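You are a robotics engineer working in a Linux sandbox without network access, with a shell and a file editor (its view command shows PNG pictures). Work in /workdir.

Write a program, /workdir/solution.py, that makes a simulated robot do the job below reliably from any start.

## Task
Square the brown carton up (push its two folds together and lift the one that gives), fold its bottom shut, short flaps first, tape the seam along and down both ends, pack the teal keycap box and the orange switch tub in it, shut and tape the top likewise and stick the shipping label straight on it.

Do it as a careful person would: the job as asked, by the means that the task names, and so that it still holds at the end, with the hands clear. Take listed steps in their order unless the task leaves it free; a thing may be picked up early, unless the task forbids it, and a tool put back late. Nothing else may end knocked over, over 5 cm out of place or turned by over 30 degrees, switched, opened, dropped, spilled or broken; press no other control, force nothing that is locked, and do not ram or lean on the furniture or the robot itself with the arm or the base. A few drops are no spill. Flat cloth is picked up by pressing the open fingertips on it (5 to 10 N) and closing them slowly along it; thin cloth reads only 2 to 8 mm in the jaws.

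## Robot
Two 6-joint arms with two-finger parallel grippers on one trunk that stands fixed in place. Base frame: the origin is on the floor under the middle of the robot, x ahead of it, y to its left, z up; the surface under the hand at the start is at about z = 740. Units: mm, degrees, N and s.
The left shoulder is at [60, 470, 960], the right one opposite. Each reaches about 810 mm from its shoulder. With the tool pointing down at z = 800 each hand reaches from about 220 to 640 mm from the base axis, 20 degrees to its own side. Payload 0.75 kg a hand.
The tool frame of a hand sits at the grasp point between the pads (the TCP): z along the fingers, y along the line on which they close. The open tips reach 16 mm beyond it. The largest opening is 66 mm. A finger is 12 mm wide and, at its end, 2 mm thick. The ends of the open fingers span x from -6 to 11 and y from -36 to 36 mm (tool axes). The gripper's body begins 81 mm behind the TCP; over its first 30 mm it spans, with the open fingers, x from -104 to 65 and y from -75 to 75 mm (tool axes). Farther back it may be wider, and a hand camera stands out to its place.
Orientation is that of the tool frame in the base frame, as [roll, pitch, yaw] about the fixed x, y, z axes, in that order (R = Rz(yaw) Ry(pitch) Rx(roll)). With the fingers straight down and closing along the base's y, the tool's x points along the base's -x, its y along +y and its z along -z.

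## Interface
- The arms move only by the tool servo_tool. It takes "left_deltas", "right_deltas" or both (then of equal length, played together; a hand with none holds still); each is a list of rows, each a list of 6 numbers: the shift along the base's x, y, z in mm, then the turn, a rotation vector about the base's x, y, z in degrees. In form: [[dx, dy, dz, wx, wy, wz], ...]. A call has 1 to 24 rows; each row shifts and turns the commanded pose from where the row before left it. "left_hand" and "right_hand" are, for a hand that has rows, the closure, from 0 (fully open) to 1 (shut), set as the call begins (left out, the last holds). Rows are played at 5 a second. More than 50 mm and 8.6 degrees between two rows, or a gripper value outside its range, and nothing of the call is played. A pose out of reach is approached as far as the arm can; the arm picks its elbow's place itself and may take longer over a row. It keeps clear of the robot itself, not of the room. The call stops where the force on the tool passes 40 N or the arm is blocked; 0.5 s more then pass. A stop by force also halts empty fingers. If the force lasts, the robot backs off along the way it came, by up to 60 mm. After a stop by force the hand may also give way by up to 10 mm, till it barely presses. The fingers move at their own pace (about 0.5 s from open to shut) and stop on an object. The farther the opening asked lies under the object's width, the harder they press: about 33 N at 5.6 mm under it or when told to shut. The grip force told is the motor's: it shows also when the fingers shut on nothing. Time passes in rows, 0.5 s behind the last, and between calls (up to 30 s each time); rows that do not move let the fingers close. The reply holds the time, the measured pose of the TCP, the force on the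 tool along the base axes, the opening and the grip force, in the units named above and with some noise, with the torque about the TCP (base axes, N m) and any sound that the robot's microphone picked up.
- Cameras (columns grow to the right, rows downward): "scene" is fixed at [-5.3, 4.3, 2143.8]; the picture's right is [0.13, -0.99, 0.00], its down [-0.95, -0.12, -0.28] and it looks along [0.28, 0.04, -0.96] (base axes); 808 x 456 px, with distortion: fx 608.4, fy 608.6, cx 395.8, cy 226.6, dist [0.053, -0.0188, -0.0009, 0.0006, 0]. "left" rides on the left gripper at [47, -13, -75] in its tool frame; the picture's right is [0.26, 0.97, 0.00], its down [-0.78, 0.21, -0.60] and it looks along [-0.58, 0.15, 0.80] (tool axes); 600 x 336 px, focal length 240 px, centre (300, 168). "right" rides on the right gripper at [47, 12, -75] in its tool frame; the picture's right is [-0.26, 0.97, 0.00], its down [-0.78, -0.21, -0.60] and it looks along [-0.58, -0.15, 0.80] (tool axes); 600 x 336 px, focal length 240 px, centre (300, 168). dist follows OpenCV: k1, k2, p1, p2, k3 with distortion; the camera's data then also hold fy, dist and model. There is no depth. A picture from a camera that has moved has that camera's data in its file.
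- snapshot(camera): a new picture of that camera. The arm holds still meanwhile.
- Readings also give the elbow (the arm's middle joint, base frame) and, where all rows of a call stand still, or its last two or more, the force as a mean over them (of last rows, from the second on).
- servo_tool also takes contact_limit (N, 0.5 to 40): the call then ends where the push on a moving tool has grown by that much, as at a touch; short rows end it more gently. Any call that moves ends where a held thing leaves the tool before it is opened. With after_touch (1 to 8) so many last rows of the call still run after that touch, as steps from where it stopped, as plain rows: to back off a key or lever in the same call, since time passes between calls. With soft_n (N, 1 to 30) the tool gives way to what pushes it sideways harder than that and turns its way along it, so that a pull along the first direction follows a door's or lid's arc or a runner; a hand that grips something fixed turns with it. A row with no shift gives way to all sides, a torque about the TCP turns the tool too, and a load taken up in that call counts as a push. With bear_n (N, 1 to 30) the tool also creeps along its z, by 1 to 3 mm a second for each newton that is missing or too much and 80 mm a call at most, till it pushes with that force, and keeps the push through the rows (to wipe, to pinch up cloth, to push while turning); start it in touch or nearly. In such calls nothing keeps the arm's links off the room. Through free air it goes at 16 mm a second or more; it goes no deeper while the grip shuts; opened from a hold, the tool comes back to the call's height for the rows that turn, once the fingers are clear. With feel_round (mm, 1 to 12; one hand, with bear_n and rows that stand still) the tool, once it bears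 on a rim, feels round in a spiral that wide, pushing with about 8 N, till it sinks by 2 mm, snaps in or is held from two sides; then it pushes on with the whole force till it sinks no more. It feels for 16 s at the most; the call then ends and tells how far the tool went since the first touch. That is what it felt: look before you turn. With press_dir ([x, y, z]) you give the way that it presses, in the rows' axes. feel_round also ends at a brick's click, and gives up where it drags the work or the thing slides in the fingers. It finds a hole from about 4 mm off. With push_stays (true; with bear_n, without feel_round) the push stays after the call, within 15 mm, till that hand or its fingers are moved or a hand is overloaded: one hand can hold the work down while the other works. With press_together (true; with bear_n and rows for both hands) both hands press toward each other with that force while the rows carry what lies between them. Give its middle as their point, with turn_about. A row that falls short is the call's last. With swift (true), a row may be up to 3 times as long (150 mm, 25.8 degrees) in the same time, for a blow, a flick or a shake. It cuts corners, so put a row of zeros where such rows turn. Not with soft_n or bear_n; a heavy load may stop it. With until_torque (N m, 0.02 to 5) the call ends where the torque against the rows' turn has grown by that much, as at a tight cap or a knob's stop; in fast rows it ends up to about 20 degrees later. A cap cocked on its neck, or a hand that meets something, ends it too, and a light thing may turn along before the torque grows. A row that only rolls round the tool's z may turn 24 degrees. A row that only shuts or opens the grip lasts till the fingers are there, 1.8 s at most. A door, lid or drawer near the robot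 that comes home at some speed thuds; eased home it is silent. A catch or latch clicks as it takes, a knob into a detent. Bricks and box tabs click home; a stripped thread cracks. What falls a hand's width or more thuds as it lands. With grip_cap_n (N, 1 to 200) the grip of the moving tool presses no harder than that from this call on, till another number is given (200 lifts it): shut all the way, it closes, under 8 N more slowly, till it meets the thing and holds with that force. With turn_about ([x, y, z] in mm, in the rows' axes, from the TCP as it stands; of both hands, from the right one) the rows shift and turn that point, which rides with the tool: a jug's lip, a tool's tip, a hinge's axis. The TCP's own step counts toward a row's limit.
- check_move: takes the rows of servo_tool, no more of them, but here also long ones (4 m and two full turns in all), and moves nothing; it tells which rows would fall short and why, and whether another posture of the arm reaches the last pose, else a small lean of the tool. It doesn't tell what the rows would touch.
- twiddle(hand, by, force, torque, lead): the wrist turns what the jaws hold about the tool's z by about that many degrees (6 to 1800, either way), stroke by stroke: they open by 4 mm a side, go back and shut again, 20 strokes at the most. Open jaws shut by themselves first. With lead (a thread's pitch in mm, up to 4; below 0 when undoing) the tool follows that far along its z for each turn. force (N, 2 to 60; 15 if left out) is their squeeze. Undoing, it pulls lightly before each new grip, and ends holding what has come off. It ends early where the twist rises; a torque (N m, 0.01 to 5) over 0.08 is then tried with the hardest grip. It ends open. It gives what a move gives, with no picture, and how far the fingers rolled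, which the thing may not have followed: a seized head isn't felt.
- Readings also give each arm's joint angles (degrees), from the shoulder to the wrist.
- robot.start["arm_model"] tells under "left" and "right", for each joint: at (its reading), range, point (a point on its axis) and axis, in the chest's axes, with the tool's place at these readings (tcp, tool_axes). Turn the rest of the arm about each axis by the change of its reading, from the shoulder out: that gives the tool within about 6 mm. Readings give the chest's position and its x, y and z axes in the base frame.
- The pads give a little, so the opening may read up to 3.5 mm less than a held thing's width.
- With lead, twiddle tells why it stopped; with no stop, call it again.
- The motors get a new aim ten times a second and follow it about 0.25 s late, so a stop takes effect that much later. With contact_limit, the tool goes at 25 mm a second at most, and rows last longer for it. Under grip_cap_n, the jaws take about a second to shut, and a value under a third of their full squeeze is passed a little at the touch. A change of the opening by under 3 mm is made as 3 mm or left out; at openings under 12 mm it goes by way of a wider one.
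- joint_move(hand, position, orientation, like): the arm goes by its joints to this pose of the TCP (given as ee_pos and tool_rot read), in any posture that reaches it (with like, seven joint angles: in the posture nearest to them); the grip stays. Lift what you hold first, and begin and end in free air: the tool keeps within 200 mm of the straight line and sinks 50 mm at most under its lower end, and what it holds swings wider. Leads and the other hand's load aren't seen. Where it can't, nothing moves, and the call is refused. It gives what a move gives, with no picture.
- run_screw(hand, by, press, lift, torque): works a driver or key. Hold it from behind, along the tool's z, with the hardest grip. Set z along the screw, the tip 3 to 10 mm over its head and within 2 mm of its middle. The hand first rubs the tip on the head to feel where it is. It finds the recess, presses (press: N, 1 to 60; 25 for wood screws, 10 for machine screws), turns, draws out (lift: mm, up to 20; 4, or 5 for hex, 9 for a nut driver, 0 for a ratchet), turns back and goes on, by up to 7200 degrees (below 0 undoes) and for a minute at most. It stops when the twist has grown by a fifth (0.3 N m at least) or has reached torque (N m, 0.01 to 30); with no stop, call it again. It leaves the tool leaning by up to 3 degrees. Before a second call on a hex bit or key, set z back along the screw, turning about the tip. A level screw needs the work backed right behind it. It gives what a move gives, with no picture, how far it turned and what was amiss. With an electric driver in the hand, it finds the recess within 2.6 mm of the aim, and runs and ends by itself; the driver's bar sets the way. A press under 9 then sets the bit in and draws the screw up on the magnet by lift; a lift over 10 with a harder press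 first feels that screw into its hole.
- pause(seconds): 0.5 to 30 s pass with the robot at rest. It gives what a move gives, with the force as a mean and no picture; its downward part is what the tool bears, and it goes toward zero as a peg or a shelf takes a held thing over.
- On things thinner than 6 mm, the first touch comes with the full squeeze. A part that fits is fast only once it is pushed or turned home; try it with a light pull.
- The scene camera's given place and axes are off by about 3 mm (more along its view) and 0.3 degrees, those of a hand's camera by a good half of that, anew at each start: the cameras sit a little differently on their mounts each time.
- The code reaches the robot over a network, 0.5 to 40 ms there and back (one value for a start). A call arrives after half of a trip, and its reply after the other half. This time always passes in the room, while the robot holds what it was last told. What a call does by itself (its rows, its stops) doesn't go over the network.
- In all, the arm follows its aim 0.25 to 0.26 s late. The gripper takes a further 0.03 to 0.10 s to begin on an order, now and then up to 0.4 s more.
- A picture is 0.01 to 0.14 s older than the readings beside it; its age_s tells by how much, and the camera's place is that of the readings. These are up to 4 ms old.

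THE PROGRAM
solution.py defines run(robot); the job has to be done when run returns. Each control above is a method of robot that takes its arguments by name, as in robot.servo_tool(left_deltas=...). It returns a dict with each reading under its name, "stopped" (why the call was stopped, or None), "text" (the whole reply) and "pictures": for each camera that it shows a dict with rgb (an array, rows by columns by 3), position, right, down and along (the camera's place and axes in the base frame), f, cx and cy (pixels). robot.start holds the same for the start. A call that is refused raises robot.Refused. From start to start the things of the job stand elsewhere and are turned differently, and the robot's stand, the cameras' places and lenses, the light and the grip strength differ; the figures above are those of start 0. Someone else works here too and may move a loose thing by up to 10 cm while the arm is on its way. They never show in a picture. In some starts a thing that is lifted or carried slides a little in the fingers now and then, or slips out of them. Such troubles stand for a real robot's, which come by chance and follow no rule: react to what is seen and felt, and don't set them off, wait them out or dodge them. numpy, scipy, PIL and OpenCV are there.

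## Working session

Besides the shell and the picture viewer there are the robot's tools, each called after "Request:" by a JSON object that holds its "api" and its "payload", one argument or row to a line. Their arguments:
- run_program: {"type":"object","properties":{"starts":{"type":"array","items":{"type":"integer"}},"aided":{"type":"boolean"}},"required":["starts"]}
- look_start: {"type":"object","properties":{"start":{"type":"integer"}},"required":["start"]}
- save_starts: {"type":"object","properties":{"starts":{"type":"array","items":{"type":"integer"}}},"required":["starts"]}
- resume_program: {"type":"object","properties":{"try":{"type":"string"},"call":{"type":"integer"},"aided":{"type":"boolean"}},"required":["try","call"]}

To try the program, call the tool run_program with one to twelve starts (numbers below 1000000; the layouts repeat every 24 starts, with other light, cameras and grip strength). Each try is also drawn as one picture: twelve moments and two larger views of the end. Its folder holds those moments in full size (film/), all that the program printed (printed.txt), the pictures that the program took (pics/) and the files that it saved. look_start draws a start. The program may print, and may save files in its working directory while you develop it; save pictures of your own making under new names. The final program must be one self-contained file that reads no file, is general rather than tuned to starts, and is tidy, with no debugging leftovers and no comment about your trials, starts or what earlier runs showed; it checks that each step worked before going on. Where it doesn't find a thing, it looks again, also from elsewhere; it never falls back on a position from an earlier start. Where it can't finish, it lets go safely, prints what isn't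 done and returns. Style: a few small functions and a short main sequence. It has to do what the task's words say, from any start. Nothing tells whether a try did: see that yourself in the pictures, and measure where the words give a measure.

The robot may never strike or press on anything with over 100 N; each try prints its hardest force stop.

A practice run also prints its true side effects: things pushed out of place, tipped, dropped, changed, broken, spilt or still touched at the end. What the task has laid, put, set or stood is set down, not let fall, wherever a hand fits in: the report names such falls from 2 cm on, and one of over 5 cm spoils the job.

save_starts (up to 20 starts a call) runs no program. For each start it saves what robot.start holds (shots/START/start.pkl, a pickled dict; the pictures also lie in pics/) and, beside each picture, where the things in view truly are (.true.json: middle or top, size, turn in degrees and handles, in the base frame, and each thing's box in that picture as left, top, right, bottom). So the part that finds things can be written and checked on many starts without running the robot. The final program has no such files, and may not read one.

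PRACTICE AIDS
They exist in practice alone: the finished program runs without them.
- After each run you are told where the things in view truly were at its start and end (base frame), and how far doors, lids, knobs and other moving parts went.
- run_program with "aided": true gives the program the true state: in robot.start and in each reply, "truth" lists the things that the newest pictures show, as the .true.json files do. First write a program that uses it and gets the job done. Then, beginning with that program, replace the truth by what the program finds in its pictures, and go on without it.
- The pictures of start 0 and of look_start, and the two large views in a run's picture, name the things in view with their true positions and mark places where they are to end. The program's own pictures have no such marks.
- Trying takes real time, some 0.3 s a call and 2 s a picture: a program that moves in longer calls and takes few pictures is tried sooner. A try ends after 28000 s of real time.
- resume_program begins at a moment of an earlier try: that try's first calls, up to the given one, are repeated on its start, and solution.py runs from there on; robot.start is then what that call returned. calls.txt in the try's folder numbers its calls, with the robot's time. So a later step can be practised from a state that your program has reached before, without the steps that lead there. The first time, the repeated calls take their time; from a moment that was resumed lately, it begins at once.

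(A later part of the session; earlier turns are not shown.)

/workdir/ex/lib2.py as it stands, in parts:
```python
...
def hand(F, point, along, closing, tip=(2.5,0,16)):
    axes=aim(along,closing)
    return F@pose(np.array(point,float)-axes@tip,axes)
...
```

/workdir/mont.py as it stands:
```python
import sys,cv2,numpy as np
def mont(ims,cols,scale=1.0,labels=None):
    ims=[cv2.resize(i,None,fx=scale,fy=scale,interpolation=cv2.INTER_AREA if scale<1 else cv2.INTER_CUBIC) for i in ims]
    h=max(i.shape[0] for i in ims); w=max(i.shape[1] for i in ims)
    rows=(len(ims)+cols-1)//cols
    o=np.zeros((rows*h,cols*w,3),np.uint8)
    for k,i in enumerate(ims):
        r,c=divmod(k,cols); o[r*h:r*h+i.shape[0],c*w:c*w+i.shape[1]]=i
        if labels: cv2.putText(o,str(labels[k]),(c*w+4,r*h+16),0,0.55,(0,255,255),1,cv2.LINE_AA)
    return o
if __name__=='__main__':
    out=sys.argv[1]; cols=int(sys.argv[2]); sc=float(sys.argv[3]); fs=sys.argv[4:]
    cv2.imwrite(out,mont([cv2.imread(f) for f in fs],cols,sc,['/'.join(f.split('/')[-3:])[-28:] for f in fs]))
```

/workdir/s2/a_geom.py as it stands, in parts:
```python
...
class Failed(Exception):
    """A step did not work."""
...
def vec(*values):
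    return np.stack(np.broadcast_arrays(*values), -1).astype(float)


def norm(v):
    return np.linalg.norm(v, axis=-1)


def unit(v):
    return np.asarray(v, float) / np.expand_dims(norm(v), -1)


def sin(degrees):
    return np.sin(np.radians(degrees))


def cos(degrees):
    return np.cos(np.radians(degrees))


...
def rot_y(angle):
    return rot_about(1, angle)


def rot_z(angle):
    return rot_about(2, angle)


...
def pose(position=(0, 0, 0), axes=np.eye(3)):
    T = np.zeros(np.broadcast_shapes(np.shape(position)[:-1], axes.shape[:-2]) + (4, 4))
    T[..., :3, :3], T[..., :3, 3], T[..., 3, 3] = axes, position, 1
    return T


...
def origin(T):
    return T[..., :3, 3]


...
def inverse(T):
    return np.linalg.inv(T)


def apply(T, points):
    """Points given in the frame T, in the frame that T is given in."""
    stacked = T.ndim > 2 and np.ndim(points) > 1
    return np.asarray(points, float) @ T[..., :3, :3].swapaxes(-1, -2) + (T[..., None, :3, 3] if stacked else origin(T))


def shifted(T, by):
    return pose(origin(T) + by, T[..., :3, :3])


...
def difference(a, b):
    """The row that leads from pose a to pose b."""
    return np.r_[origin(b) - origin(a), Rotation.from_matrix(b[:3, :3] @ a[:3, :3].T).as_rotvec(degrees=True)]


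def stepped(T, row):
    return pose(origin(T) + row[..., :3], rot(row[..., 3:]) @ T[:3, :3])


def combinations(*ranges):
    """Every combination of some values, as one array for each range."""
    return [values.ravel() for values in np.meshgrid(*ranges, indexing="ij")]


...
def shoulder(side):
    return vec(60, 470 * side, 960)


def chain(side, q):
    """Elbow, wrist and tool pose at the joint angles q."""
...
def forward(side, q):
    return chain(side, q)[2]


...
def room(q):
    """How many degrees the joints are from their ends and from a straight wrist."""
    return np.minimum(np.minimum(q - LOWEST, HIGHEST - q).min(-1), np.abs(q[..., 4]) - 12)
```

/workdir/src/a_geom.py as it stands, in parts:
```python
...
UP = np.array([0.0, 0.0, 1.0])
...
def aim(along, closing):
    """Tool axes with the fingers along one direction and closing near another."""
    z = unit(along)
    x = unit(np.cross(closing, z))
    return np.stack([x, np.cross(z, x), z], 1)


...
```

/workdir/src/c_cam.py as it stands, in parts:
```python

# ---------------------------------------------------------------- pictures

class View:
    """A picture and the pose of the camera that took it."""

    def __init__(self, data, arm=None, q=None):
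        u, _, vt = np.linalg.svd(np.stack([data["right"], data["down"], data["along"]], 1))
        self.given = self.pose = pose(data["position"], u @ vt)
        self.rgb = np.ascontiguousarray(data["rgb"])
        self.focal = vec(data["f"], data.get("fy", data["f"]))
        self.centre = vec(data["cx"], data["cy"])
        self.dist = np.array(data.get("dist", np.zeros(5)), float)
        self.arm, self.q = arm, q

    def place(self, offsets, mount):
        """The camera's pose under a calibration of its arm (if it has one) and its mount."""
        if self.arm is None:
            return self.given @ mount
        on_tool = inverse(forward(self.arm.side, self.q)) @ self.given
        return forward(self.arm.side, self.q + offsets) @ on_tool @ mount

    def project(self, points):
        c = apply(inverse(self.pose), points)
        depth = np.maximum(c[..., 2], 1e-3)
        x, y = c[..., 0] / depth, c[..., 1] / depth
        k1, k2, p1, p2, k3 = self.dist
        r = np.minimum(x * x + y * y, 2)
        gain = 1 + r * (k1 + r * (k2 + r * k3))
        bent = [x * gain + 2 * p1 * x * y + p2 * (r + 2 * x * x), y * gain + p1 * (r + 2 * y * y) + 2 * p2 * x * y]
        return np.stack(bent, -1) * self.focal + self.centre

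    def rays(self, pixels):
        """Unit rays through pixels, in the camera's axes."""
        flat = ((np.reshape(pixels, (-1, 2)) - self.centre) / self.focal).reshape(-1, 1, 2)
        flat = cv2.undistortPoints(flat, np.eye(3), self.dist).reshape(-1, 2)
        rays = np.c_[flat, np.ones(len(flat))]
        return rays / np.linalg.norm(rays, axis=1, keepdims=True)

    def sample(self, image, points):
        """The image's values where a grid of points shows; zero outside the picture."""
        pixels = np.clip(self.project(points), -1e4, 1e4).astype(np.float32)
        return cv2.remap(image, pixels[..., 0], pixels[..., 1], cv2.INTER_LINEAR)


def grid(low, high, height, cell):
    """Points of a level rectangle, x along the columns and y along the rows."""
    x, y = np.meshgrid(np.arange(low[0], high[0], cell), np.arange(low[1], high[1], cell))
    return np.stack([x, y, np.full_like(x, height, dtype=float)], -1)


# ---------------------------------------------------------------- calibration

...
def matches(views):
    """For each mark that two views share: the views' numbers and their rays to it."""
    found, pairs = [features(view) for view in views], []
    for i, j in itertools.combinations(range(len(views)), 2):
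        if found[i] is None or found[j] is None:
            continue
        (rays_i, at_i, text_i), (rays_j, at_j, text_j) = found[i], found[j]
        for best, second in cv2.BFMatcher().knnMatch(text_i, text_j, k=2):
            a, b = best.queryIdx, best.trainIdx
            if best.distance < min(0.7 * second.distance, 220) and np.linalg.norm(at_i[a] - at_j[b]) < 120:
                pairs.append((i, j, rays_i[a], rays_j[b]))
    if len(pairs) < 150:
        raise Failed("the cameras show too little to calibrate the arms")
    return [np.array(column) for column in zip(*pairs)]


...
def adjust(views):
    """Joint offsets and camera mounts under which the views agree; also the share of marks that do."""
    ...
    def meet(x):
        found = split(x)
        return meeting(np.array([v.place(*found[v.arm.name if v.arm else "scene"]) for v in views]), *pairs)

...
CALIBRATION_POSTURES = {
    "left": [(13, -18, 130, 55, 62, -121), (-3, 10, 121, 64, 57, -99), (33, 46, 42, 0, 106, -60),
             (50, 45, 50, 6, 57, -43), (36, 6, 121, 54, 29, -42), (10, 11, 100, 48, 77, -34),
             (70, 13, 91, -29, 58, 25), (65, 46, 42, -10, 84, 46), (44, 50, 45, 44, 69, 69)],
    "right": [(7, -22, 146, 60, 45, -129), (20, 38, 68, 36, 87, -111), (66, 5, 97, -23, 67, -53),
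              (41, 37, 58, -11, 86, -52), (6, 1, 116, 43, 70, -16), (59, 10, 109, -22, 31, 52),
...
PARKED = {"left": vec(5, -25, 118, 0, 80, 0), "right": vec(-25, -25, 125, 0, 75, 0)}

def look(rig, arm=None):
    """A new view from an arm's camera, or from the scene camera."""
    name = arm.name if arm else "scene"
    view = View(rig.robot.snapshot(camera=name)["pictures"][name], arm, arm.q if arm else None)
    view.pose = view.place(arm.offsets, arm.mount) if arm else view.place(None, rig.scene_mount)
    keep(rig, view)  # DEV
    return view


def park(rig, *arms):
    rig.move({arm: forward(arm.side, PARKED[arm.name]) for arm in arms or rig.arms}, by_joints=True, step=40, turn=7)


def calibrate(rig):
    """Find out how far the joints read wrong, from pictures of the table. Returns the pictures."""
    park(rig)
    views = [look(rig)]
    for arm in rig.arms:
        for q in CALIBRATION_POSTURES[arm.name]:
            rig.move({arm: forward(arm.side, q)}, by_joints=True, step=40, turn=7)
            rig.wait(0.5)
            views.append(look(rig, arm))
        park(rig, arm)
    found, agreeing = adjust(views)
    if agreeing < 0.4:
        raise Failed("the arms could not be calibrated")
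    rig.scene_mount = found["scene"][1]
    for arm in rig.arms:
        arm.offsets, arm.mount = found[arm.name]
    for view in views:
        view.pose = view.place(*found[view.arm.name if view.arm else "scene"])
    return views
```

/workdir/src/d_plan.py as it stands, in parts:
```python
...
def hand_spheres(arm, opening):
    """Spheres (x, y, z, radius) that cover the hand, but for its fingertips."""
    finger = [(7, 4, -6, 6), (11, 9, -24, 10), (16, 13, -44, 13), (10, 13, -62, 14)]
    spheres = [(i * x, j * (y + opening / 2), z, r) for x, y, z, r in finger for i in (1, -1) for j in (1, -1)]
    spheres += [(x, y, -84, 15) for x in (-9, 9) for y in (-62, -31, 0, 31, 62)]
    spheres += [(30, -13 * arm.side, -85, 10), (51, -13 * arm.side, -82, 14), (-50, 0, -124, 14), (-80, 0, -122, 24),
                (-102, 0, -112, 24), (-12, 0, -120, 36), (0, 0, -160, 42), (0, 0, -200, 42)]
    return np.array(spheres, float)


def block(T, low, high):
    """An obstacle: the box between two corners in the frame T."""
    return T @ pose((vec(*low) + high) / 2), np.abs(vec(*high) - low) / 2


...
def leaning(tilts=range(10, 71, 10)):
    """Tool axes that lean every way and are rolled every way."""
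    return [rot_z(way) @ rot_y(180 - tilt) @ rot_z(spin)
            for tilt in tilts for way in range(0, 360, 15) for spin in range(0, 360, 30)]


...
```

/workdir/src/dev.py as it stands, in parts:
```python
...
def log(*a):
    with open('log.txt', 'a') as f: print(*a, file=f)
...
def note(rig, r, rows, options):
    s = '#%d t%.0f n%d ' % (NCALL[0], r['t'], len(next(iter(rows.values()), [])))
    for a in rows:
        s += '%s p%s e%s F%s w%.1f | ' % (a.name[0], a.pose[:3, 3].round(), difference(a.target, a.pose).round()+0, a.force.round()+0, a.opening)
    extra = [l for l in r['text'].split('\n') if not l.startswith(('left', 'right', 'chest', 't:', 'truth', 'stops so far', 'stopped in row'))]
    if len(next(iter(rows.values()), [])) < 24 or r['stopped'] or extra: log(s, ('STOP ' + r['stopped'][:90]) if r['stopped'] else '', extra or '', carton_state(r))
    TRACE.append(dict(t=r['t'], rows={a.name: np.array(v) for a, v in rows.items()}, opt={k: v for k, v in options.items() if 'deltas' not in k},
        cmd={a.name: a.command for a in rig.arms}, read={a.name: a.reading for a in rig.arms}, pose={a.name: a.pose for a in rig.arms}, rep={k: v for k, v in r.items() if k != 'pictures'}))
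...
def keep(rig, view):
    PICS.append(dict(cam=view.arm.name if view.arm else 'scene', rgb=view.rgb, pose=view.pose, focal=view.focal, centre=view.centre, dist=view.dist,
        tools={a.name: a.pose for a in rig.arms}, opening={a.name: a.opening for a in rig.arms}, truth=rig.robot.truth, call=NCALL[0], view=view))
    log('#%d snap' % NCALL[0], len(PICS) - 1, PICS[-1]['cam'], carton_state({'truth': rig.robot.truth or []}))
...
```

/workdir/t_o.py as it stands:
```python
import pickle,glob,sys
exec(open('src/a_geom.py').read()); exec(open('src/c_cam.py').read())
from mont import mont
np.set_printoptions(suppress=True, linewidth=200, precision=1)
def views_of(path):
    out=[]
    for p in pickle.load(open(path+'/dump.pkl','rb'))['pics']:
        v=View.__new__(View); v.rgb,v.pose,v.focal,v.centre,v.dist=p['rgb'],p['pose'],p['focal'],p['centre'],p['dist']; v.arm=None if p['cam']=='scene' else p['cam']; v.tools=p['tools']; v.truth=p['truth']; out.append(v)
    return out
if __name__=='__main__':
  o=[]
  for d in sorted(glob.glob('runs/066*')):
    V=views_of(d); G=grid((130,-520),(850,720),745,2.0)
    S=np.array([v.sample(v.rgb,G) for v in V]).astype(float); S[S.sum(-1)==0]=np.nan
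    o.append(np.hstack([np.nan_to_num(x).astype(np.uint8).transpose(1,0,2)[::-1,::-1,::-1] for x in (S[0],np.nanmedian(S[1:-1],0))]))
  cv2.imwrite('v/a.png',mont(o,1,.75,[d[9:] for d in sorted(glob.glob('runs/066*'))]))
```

View /workdir/v/a.png

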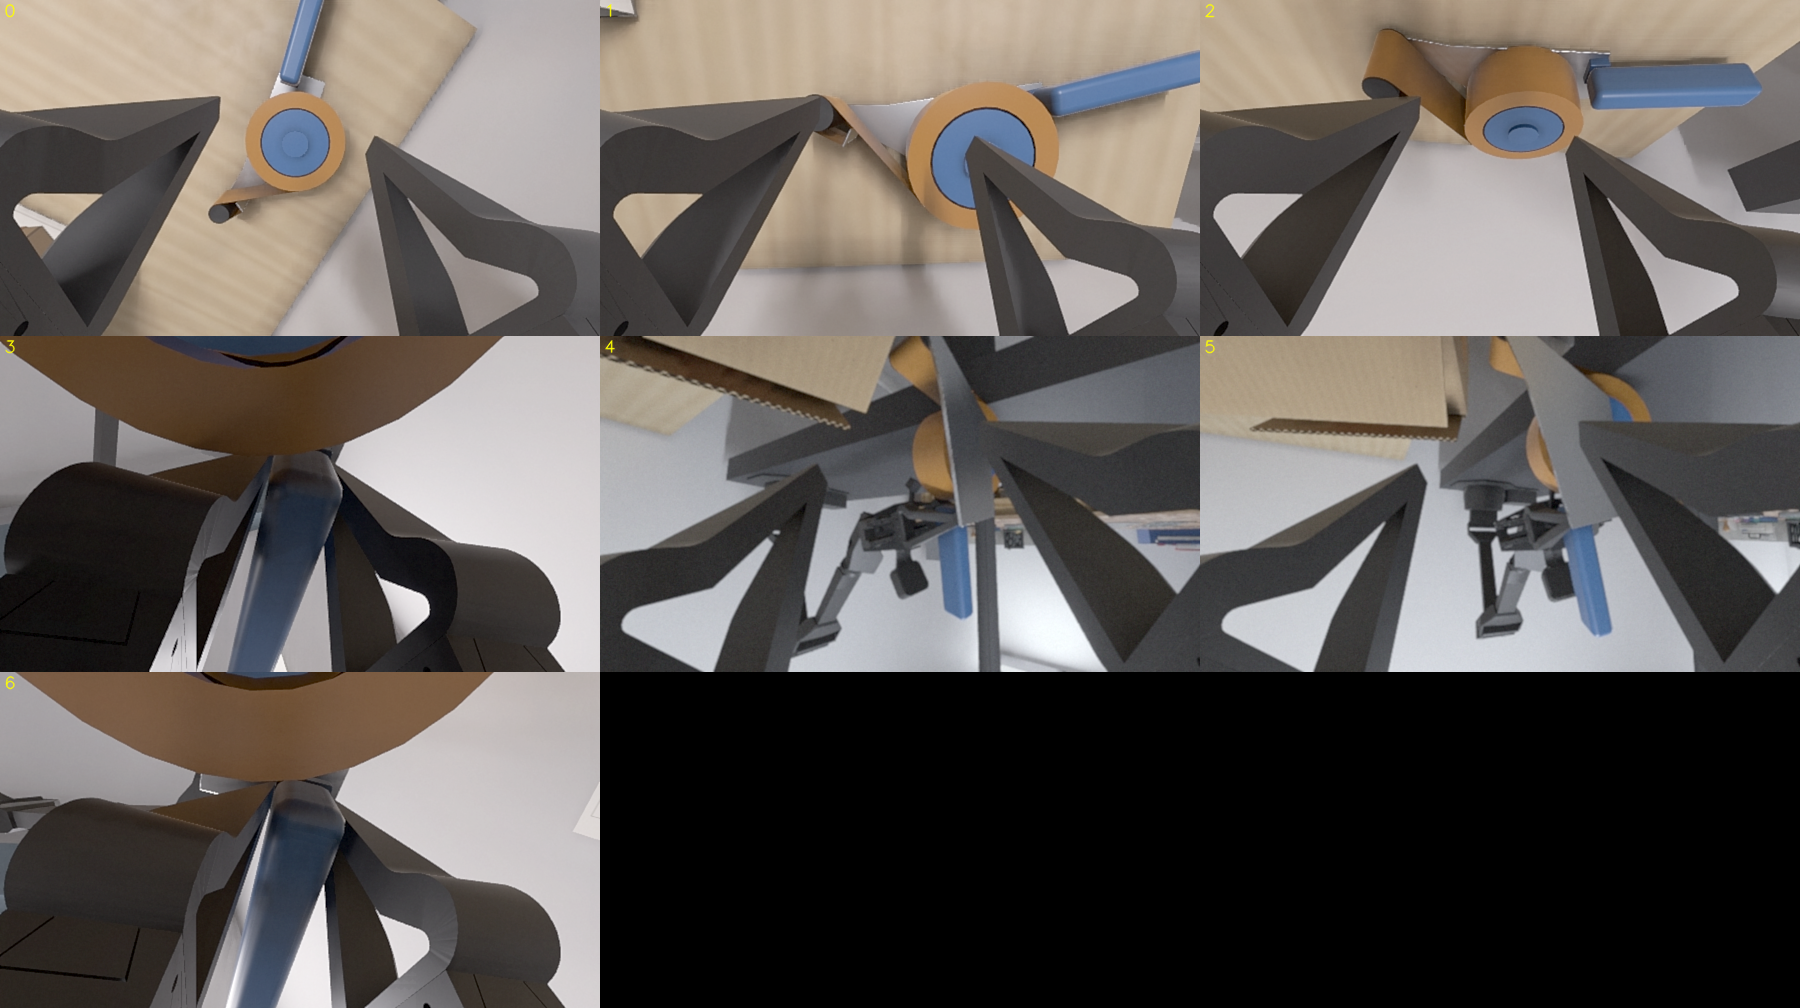

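```bash
cd /workdir; cat > t_col.py <<'E'
from t_o import *
def hsv(c): return cv2.cvtColor(np.float32(c).reshape(1,-1,3),cv2.COLOR_RGB2HSV)[0]
REF=vec(.70,.61,.47); out={}
for d in sorted(glob.glob('runs/066*')):
    V=views_of(d); T={}
    for v in V: T.update({t['name']:t for t in v.truth or []})
    G=grid((310,-400),(600,450),740,8.); med={}
    for c in (None,'left','right'):
        S=np.concatenate([v.sample(v.rgb,G).reshape(-1,3) for v in V if v.arm==c]); S=S[S.sum(1)>0].astype(float); S=S[S[:,0]>S[:,2]*1.08]
        S=S[S.sum(1)>np.median(S.sum(1))]; med[c]=np.median(S,0)
    print(d[9:],*[m.round() for m in med.values()])
    fr=lambda n,z:pose((*T[n]['centre'][:2],z),rot_z(T[n]['yaw']))
    t=T['brown carton inside']; C=pose((*t['top'][:2],750),rot_z(t['yaw']))
    P={'teal':apply(fr('teal keycap box',772),[(x,y,0) for x in(-60,-30,0,30,60) for y in(-22,22)]),'lid':apply(fr('orange switch tub',802),[(22*cos(a),22*sin(a),0) for a in range(0,360,40)]),
       'label':apply(fr('shipping label',815),[(x,y,0) for x in(-34,34) for y in(-40,0,40)]),'feeder':apply(fr('label feeder',815),[(x,y,0) for x in(-50,50) for y in(-30,0,40)]),
       'carton':apply(C,[(x,y,0) for x in(-80,0,100,220) for y in(-130,-40,50)]),'table':np.array([(x,y,740) for x in (330,450,600) for y in (-300,-350,-260)])}
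    if 'blue tape gun' in T: g=fr('blue tape gun',740); P['blue']=apply(g,[(35,30,55),(55,8,55),(15,8,55),(-60,-18,46),(-120,-18,46)]); P['roll']=apply(g,[(35+46*cos(a),8+46*sin(a),55) for a in range(0,360,60)])
    for n,p in P.items():
        for v in V:
            S=v.sample(v.rgb,p[None])[0].astype(float); S=S[S.sum(1)>0]
            if len(S)>3: out.setdefault((n,v.arm is None),[]).append(hsv(np.median(S,0)/med[v.arm]*REF)[0])
for k,v in sorted(out.items()):
    v=np.array(v)*[1,100,100]; print(k,len(v),*[np.percentile(v[:,i],[10,25,50,75,90]).round().astype(int) for i in range(3)])
E
python3 t_col.py
```

```text
start1 [168. 154. 133.] [158. 141. 119.] [127. 120. 104.]
start13 [183. 171. 144.] [196. 173. 137.] [174. 153. 125.]
start17 [181. 162. 129.] [170. 151. 119.] [166. 148. 115.]
start2 [159. 148. 126.] [171. 159. 135.] [153. 139. 116.]
start21 [176. 164. 137.] [193. 179. 149.] [178. 159. 129.]
start8 [173. 156. 128.] [213. 195. 163.] [163. 147. 121.]
('blue', False) 25 [ 42  56 217 227 239] [ 8  9 19 30 45] [12 13 46 49 52]
('blue', True) 12 [ 87 211 212 213 214] [11 45 50 53 53] [25 41 43 45 51]
('carton', False) 60 [31 32 34 35 36] [29 38 41 42 43] [21 53 59 64 66]
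('carton', True) 12 [32 33 33 34 34] [41 42 43 43 44] [55 58 59 59 63]
('feeder', False) 94 [ 36  43 191 204 213] [ 2  4  7 10 20] [25 28 31 33 39]
('feeder', True) 12 [ 68 166 204 210 213] [2 3 5 7 7] [29 31 32 34 34]
('label', False) 97 [33 36 40 43 49] [ 7  8  9 12 19] [37 72 83 90 94]
('label', True) 12 [35 38 39 40 43] [ 4  7 10 12 12] [61 68 87 88 89]
('lid', False) 76 [24 25 26 28 34] [24 56 69 73 74] [17 60 76 81 84]
('lid', True) 12 [25 25 26 27 28] [69 71 72 73 75] [73 76 79 80 83]
('roll', False) 32 [23 25 28 32 39] [11 21 31 44 50] [12 19 54 63 68]
('roll', True) 12 [26 30 31 31 31] [54 55 60 66 67] [44 52 54 57 59]
('table', False) 77 [35 36 37 38 39] [20 31 33 33 34] [22 64 70 73 76]
('table', True) 12 [32 36 37 37 38] [ 7 32 32 33 33] [34 71 71 72 72]
('teal', False) 93 [ 40 158 177 181 183] [10 22 42 48 54] [39 44 48 52 56]
('teal', True) 12 [ 46 166 170 174 182] [ 7 26 29 35 45] [34 44 47 50 53]
```

```bash
cd /workdir && cat > s2/b_arm.py <<'E'


# ---------------------------------------------------------------- moving the soft arms

SAG = vec(.8, .16, .165, .6, .3, 3.2)  # degrees that a joint yields per N m
PLAY = vec(.25, .08, .32, .22, .15, .28)  # degrees that friction holds a joint back
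PLAY_BY_LOAD = vec(0, .08, .055, 0, .05, 0)
OPEN = 66


class Arm:
    """One arm: its readings, its calibration, what it holds and what it was last told."""

    def __init__(self, name, side, reply):
        self.name, self.side = name, side
        self.offsets, self.mount = np.zeros(6), np.eye(4)
        self.trim, self.lean = np.zeros(6), np.zeros(6)
        self.push = np.zeros(3)
        self.hold()
        self.read(reply)
        self.aim = self.q
        self.command = self.command_for(self.q)

    def hold(self, spheres=(), weight=0.0, weight_at=(0, 0, 0), push_at=(0, 0, 0)):
        """Note what the hand holds: its shape, its weight and where it pushes with it (tool frame)."""
        self.held, self.weight, self.weight_at, self.push_at = np.reshape(spheres, (-1, 4)), weight, weight_at, push_at

    def read(self, reply):
        axes = Rotation.from_euler("xyz", reply[self.name + "_tool_rot"], degrees=True).as_matrix()
        self.reading = pose(reply[self.name + "_ee_pos"], axes)
        self.q = joints(self.side, self.reading, reply[self.name + "_joint angles"][5] < 0)
        self.opening = reply[self.name + "_grip_width"]

    @property
    def pose(self):
        return forward(self.side, self.q + self.offsets)

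    @property
    def posture(self):
        return self.aim + self.offsets

    @property
    def target(self):
        return forward(self.side, self.posture)

    def joints(self, T):
        return joints(self.side, T, self.aim[4] < 0)

    def torques(self, q):
        """The torques that the arm's weight, its load and its push put on the joints."""
        elbow, wrist, T = chain(self.side, q + np.array([-np.eye(6), np.eye(6)]) / 2)
        lifting = (7.6 * elbow + 8.1 * wrist + 4.4 * origin(T) + self.weight * apply(T, self.weight_at)) @ UP
        before, after = lifting + apply(T, self.push_at) @ self.push
        return (before - after) / 1000 / np.radians(1)

    def command_for(self, q):
        """The pose to command so that the joints come to read q."""
        self.lean = np.clip(self.lean + (q - self.aim) / 0.3, -1, 1)
        self.aim, torques = q, self.torques(q)
        return forward(self.side, q - SAG * torques + (PLAY + PLAY_BY_LOAD * np.abs(torques)) * self.lean + self.trim)

    def leg(self, T, by_joints, count):
        """Evenly spaced postures on the way to the pose T."""
        if room(self.joints(T)) < 0:
            log(self.joints(T))  # DEV
            raise Failed(f"the {self.name} arm does not reach {origin(T).round()}")
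        shares = np.linspace(0, 1, count + 1)[:, None]
        if by_joints:
            return self.posture + (self.joints(T) - self.posture) * shares
        return self.joints(stepped(self.target, difference(self.target, T) * shares))

    def rows_needed(self, T, push, by_joints, step, turn):
        poses = forward(self.side, self.leg(T, by_joints, 6))
        parts = 6 * np.array([difference(a, b) for a, b in zip(poses, poses[1:])])
        return int(max(norm(parts[:, :3]).max() / step, norm(parts[:, 3:]).max() / turn, norm(push - self.push) / 4) + .99)

    def commands(self, T, push, by_joints, count):
        found = []
        for q, self.push in zip(self.leg(T, by_joints, count)[1:], np.linspace(self.push, push, count + 1)[1:]):
            found.append(self.command_for(q - self.offsets))
        return found


class Rig:
    """Both arms, and what is known of the table. All poses given to it are true poses."""

    def __init__(self, robot):
        self.robot = robot
        self.left, self.right = self.arms = Arm("left", 1, robot.start), Arm("right", -1, robot.start)
        self.scene_mount, self.gains = np.eye(4), {}
        self.furniture, self.places, self.carton = [], {}, None
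        self.heard = ""

    def other(self, arm):
        return self.right if arm is self.left else self.left

    def ask(self, control, **arguments):
        try:
            reply = getattr(self.robot, control)(**arguments)
        except self.robot.Refused as refusal:
            raise Failed(f"the robot refused a move: {refusal}")
        for arm in self.arms:
            arm.read(reply)
        self.heard += reply["text"].partition("heard:")[2].partition("\n")[0]
        note(self, reply, arguments)  # DEV
        return reply

    def wait(self, seconds=0.5):
        self.ask("pause", seconds=seconds)

    def play(self, commands, grips=None, batch=24):
        """Send lists of commanded poses, one pose a row."""
        hands = {arm.name + "_hand": 1 - opening / OPEN for arm, opening in (grips or {}).items()}
        for first in range(0, len(next(iter(commands.values()))), batch):
            rows = {arm: rows_between([arm.command] + poses[first:first + batch]) for arm, poses in commands.items()}
            reply = self.ask("servo_tool", **{arm.name + "_deltas": rows[arm].tolist() for arm in rows}, **hands)
            if reply["stopped"] or "out of reach" in reply["text"]:
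                for arm in rows:
                    arm.command, arm.aim, arm.push = arm.reading, arm.q, np.zeros(3)
                raise Failed(f"a move was stopped: {reply['stopped'] or 'out of reach'}")
            for arm in rows:
                for row in rows[arm]:
                    arm.command = stepped(arm.command, row)

    def follow(self, paths, step=25.0, turn=5.0, by_joints=False, **options):
        """Lead the arms through their lists of poses, in straight lines or by their joints.

        A pose may come paired with the force that the tool is to exert there."""
        commands = {arm: [] for arm in paths}
        before = {arm: (arm.aim, arm.push) for arm in paths}
        try:
            for goals in zip(*paths.values()):
                goals = {arm: goal if isinstance(goal, tuple) else (goal, np.zeros(3)) for arm, goal in zip(paths, goals)}
                count = max(1, *(arm.rows_needed(*goal, by_joints, step, turn) for arm, goal in goals.items()))
                for arm, goal in goals.items():
                    commands[arm] += arm.commands(*goal, by_joints, count)
        except Failed:
            for arm in paths:
                arm.aim, arm.push = before[arm]
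            raise
        self.play(commands, **options)

    def move(self, targets, **options):
        self.follow({arm: [goal] for arm, goal in targets.items()}, **options)

    def grip(self, openings):
        self.play({arm: [arm.command] for arm in openings}, openings)

    def settle(self, *arms):
        """In free air, trim the commands until the tools are at their targets."""
        for _ in range(3):
            off = [arm for arm in arms if norm(difference(arm.pose, arm.target) * [1, 1, 1, 1.5, 1.5, 1.5]) > 1.2]
            for arm in off:
                error = np.where(np.abs(arm.aim - arm.q) > 0.08, arm.aim - arm.q, 0)
                arm.lean, arm.trim = np.where(error, np.sign(error), arm.lean), np.clip(arm.trim + error, -1.2, 1.2)
            if off:
                self.play({arm: [arm.command_for(arm.aim)] for arm in off})

    def cross(self, arm, goal):
        """Go by the joints to a posture in which the wrist is bent the other way."""
        straight = arm.posture + (goal - arm.posture) * arm.aim[4] / (arm.aim[4] - goal[4])
        bend = vec(0, 0, 0, 0, 16 * np.sign(goal[4]), 0)
        self.move({arm: forward(arm.side, straight - bend)}, by_joints=True)
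        arm.command = arm.command_for(straight + bend - arm.offsets)
        try:
            self.ask("joint_move", hand=arm.name, position=origin(arm.command).tolist(),
                     orientation=Rotation.from_matrix(arm.command[:3, :3]).as_euler("xyz", True).tolist(),
                     like=np.insert(straight + bend, 2, 0).tolist())
        except Failed:
            arm.command, arm.aim = arm.reading, arm.q
            raise
        self.move({arm: forward(arm.side, goal)}, by_joints=True)


def rows_between(poses):
    rows = np.array([difference(a, b) for a, b in zip(poses, poses[1:])])
    return np.round(rows / np.maximum(1, np.maximum(norm(rows[:, :3]) / 49.5, norm(rows[:, 3:]) / 8.5))[:, None], 3)
E
cat > s2/c_plan.py <<'E'


# ---------------------------------------------------------------- keeping clear

TIP = vec(2.5, 0, 16)


def block(T, low, high):
    """An obstacle: the box between two corners in the frame T."""
    return T @ pose(np.add(low, high) / 2), np.abs(np.subtract(high, low)) / 2


def bar(a, b, radius):
    return block(pose(a, aim(b - a, (0.1, 1, 0.2))), (-radius, -radius, -radius), (radius, radius, norm(b - a) + radius))


def hand_blocks(T, opening=0):
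    wide = opening / 2 + 22
    return [block(T, (-20, -wide, -73), (20, wide, 0)), block(T, (-22, -77, -97), (22, 77, -71)),
            block(T, (0, -28, -97), (65, 28, -68)), block(T, (-124, -26, -145), (0, 26, -92)),
            block(T, (-42, -42, -230), (42, 42, -97))]


def arm_blocks(arm):
    elbow, wrist, T = chain(arm.side, arm.q + arm.offsets)
    held = [block(T, sphere[:3] - sphere[3], sphere[:3] + sphere[3]) for sphere in arm.held]
    return [bar(shoulder(arm.side), elbow, 50), bar(elbow, wrist, 40)] + hand_blocks(T, arm.opening) + held


def hand_spheres(arm, opening):
    """Spheres (x, y, z, radius) that cover the hand, but for its fingertips."""
    finger = [(7, 4, -6, 6), (11, 9, -24, 10), (16, 13, -44, 13), (10, 13, -62, 14)]
    spheres = [(i * x, j * (y + opening / 2), z, r) for x, y, z, r in finger for i in (1, -1) for j in (1, -1)]
    spheres += [(x, y, -84, 15) for x in (-9, 9) for y in (-62, -31, 0, 31, 62)]
    spheres += [(30, -13 * arm.side, -85, 10), (51, -13 * arm.side, -82, 14), (-50, 0, -124, 14), (-80, 0, -122, 24),
                (-102, 0, -112, 24), (-12, 0, -120, 36), (0, 0, -160, 42), (0, 0, -200, 42)]
    return np.array(spheres, float)


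def distances(points, blocks):
    """How far each point is from the nearest block."""
    least = np.full(points.shape[:-1], 999.0)
    for T, half in blocks:
        x, y, z = np.moveaxis(np.abs((points - origin(T)) @ T[:3, :3]) - half, -1, 0)
        outside = np.sqrt(np.maximum(x, 0) ** 2 + np.maximum(y, 0) ** 2 + np.maximum(z, 0) ** 2)
        least = np.minimum(least, outside + np.minimum(np.maximum(np.maximum(x, y), z), 0))
    return least


def gaps(arm, q, spheres, blocks, weights=1.0):
    """The least gap that postures leave between the blocks and the forearm or some spheres on the hand."""
    elbow, wrist, T = chain(arm.side, q)
    forearm = distances(np.linspace(wrist, elbow, 6), blocks).min(0) - 35
    return np.minimum(forearm, ((distances(apply(T, spheres[:, :3]), blocks) - spheres[:, 3]) * weights).min(-1))


def surroundings(rig, but=()):
    """The furniture and the things on the table, without the carton."""
    things = [block(T, *box) for name, T in rig.places.items() if name not in but for box in THINGS[name].boxes]
    return rig.furniture + things


def best_poses(rig, arm, choices, obstacles=(), opening=0, but=(), cost=0.0):
    """Of several lists of tool poses, the one that keeps clearest of the joints' ends and of the obstacles.

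    obstacles holds a list of further blocks for each of the first poses."""
    choices = np.asarray(choices)
    q, spheres = arm.joints(choices), hand_spheres(arm, opening)
    score = np.where(np.abs(np.diff(q, axis=1)).max((1, 2), initial=0) < 120, room(q).min(1), -99).clip(max=20)
    strain = np.abs(q[..., 3:] - vec(0, 60, 0)).max(1).sum(1) / 60 + cost
    reached = np.flatnonzero(score > 1)
    if not len(reached):
        raise Failed(f"the {arm.name} arm does not reach {origin(choices[0, 0]).round()}")
    for i, near in itertools.zip_longest(range(choices.shape[1]), obstacles, fillvalue=[]):
        clear = gaps(arm, q[reached, i], spheres, surroundings(rig, but) + near, np.maximum(90 / (16 - spheres[:, 2]), 1))
        score[reached] = np.minimum(score[reached], clear)
    best = reached[(score - strain)[reached].argmax()]
    plan_note(arm, score[best], room(q[best]).min(), q[best, 0])  # DEV
    return choices[best]


def tip_at(point, axes, tip=TIP):
    return pose(point - axes @ tip, axes)


def leaning(*tilts):
    """Tool axes that lean every way and are rolled every way."""
    tilt, way, spin = combinations(tilts, range(0, 360, 15), range(0, 360, 30))
    return rot_z(way) @ rot_y(180 - tilt) @ rot_z(spin)


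def best_axes(rig, arm, poses_for, obstacles, tilts):
    """The best way to lean the shut hand, for the list of poses that poses_for makes of some tool axes."""
    axes = leaning(*tilts)
    choices = np.stack(poses_for(axes), 1)
    best = best_poses(rig, arm, choices, obstacles)
    return axes[np.abs(choices - best).sum((1, 2, 3)).argmin()]


def route(rig, arm, goal, opening):
    """Postures on a short and clear way to a posture, and the gap by which that way is worse than its ends."""
    blocks = surroundings(rig) + arm_blocks(rig.other(arm)) + (rig.carton.blocks() if rig.carton else [])
    spheres = np.r_[hand_spheres(arm, opening), arm.held, [(2, -opening / 2, 10, 7), (2, opening / 2, 10, 7)]]
    start, ends = arm.posture, forward(arm.side, np.array([arm.posture, goal]))
    wanted = min(20, gaps(arm, np.array([start, goal]), spheres, blocks).min() - 1)
    for count, lift, stray in ((1, 0, 0), (30, 120, 0), (60, 220, 12), (150, 280, 30)):
        chance = np.random.default_rng(count)
        lifted = arm.joints(shifted(ends, chance.uniform((-.3, -.3, 0), (.3, .3, 1), (count, 2, 3)) * lift))
        middle = lifted.mean(1) + chance.normal(0, stray, (count, 6)) * vec(1, 1, 1, .5, .5, .5)
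        ways = np.stack(np.broadcast_arrays(start, lifted[:, 0], middle, lifted[:, 1], goal), 1)
        q = np.linspace(ways[:, :-1], ways[:, 1:], 9 if lift else 16)
        clear = gaps(arm, q, spheres, blocks)
        worst = np.where(room(q[..., 1:, :]).min((0, 2)) > 0, clear.min((0, 2)) - wanted, -99)
        cost = np.abs(np.diff(ways, axis=1))[..., :5].sum((1, 2)) / 20 + np.maximum(25 - clear, 0).mean((0, 2))
        best = (cost - 20 * np.minimum(worst, 0)).argmin()
        if worst[best] >= 0:
            break
    return ways[best, 1:] if lift else [goal], min(worst[best], 0) + max(wanted - 4, 0)


def travel(rig, goals, opening=None):
    """Bring each arm in turn to its pose, round whatever is in the way, and set the fingers meanwhile."""
    waiting = list(goals)
    for _ in range(2 * len(goals)):
        arm = waiting.pop(0)
        width = opening[arm] if isinstance(opening, dict) else opening
        way, margin = route(rig, arm, arm.joints(goals[arm]), max(width or 0, arm.opening))
        route_note(arm, way, margin)  # DEV
        if margin < -6 or waiting and gaps(arm, way[-1], hand_spheres(arm, OPEN), arm_blocks(waiting[0])) < 10:
            waiting.append(arm)
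            continue
        rig.follow({arm: list(forward(arm.side, np.array(way)))}, by_joints=True, step=40, turn=7.5,
                   grips=None if width is None else {arm: width})
        if not waiting:
            return
    raise Failed(f"the {waiting[0].name} arm finds no clear way")
E
python3 - <<'E'
import re
s=open('/workdir/src/c_cam.py').read()
a=s.index('# ---------------------------------------------------------------- calibration')
head='''

# ---------------------------------------------------------------- pictures

class View:
    """A picture and the pose of the camera that took it."""

    def __init__(self, rig, arm=None):
        self.arm, self.name = arm, arm.name if arm else "scene"
        data = rig.robot.snapshot(camera=self.name)["pictures"][self.name]
        u, _, vt = np.linalg.svd(np.stack([data["right"], data["down"], data["along"]], 1))
        self.given, self.q = pose(data["position"], u @ vt), arm.q if arm else None
        self.rgb = np.ascontiguousarray(data["rgb"])
        self.focal, self.centre = vec(data["f"], data.get("fy", data["f"])), vec(data["cx"], data["cy"])
        self.dist = np.array(data.get("dist", np.zeros(5)), float)
        self.pose = self.place(arm.offsets, arm.mount) if arm else self.place(None, rig.scene_mount)
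        self.free = self.free_of_arms(rig)
        keep(rig, self)  # DEV

    def place(self, offsets, mount):
        """The camera's pose under a calibration of its arm (if it has one) and its mount."""
        if self.arm is None:
            return self.given @ mount
        on_tool = inverse(forward(self.arm.side, self.q)) @ self.given
        return forward(self.arm.side, self.q + offsets) @ on_tool @ mount

    def free_of_arms(self, rig):
        """A mask of the pixels that no arm hides."""
        corners, parts = vec(*combinations(*[(-1, 1)] * 3)), []
        for arm in rig.arms:
            if arm is self.arm:
                section = [(-9, -2, 19), (14, -2, 19), (14, 7, 19), (-9, 7, 19), (-28, -2, -40), (28, -2, -40), (28, 30, -40)]
                parts += [apply(arm.pose, (section + vec(0, arm.opening / 2, 0)) * (1, side, 1)) for side in (1, -1)]
            else:
                parts += [apply(T, corners * half) for T, half in arm_blocks(arm)[:7]]
        mask = np.ones(self.rgb.shape[:2], np.uint8)
        for points in parts:
            points = points[apply(inverse(self.pose), points)[:, 2] > 5]
            if len(points) > 2:
                cv2.fillConvexPoly(mask, cv2.convexHull(self.project(points).astype(np.int32)), 0)
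        return mask

    def project(self, points):
        x, y, depth = np.moveaxis(apply(inverse(self.pose), points), -1, 0)
        x, y = x / np.maximum(depth, 1), y / np.maximum(depth, 1)
        if self.dist.any():
            (k1, k2, p1, p2, k3), r = self.dist, np.minimum(x * x + y * y, 2)
            gain = 1 + r * (k1 + r * (k2 + r * k3))
            x, y = x * gain + 2 * p1 * x * y + p2 * (r + 2 * x * x), y * gain + p1 * (r + 2 * y * y) + 2 * p2 * x * y
        return np.clip(np.stack([x, y], -1) * self.focal + self.centre, -2e4, 2e4)

    def rays(self, pixels):
        """Unit rays through pixels, in the camera's axes."""
        flat = ((np.reshape(pixels, (-1, 2)) - self.centre) / self.focal).reshape(-1, 1, 2)
        flat = cv2.undistortPoints(flat, np.eye(3), self.dist).reshape(-1, 2)
        return unit(np.c_[flat, np.ones(len(flat))])

    def sample(self, image, points):
        """The image's values where a grid of points shows; zero outside the picture."""
        return cv2.remap(image, self.project(points).astype(np.float32), None, cv2.INTER_LINEAR)


def grid(low, high, height, cell):
    """Points of a level rectangle, x along the columns and y along the rows."""
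    return vec(*np.meshgrid(np.arange(low[0], high[0], cell), np.arange(low[1], high[1], cell)), height)


'''
b=s[a:]
b=b.replace('v.place(*found[v.arm.name if v.arm else "scene"]) for v in views','view.place(*found[view.name]) for view in views').replace('np.linalg.norm(at_i[a] - at_j[b])','norm(at_i[a] - at_j[b])')
b=b[:b.index('def look(rig')]+'''def park(rig, *arms):
    travel(rig, {arm: forward(arm.side, PARKED[arm.name]) for arm in arms or rig.arms}, OPEN)


def calibrate(rig):
    """Find out how far the joints read wrong, from pictures of the table. Returns the pictures."""
    park(rig)
    views = [View(rig)]
    for arm in rig.arms:
        for q in CALIBRATION_POSTURES[arm.name]:
            rig.move({arm: forward(arm.side, vec(*q))}, by_joints=True, step=40, turn=7)
            rig.wait()
            views.append(View(rig, arm))
        park(rig, arm)
    found, agreeing = adjust(views)
    if agreeing < 0.4:
        raise Failed("the arms could not be calibrated")
    rig.scene_mount = found["scene"][1]
    for arm in rig.arms:
        arm.offsets, arm.mount = found[arm.name]
    for view in views:
        view.pose = view.place(*found[view.name])
    return views
'''
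open('/workdir/s2/d_cam.py','w').write(head+b)
E
```

```text
(no output)
```

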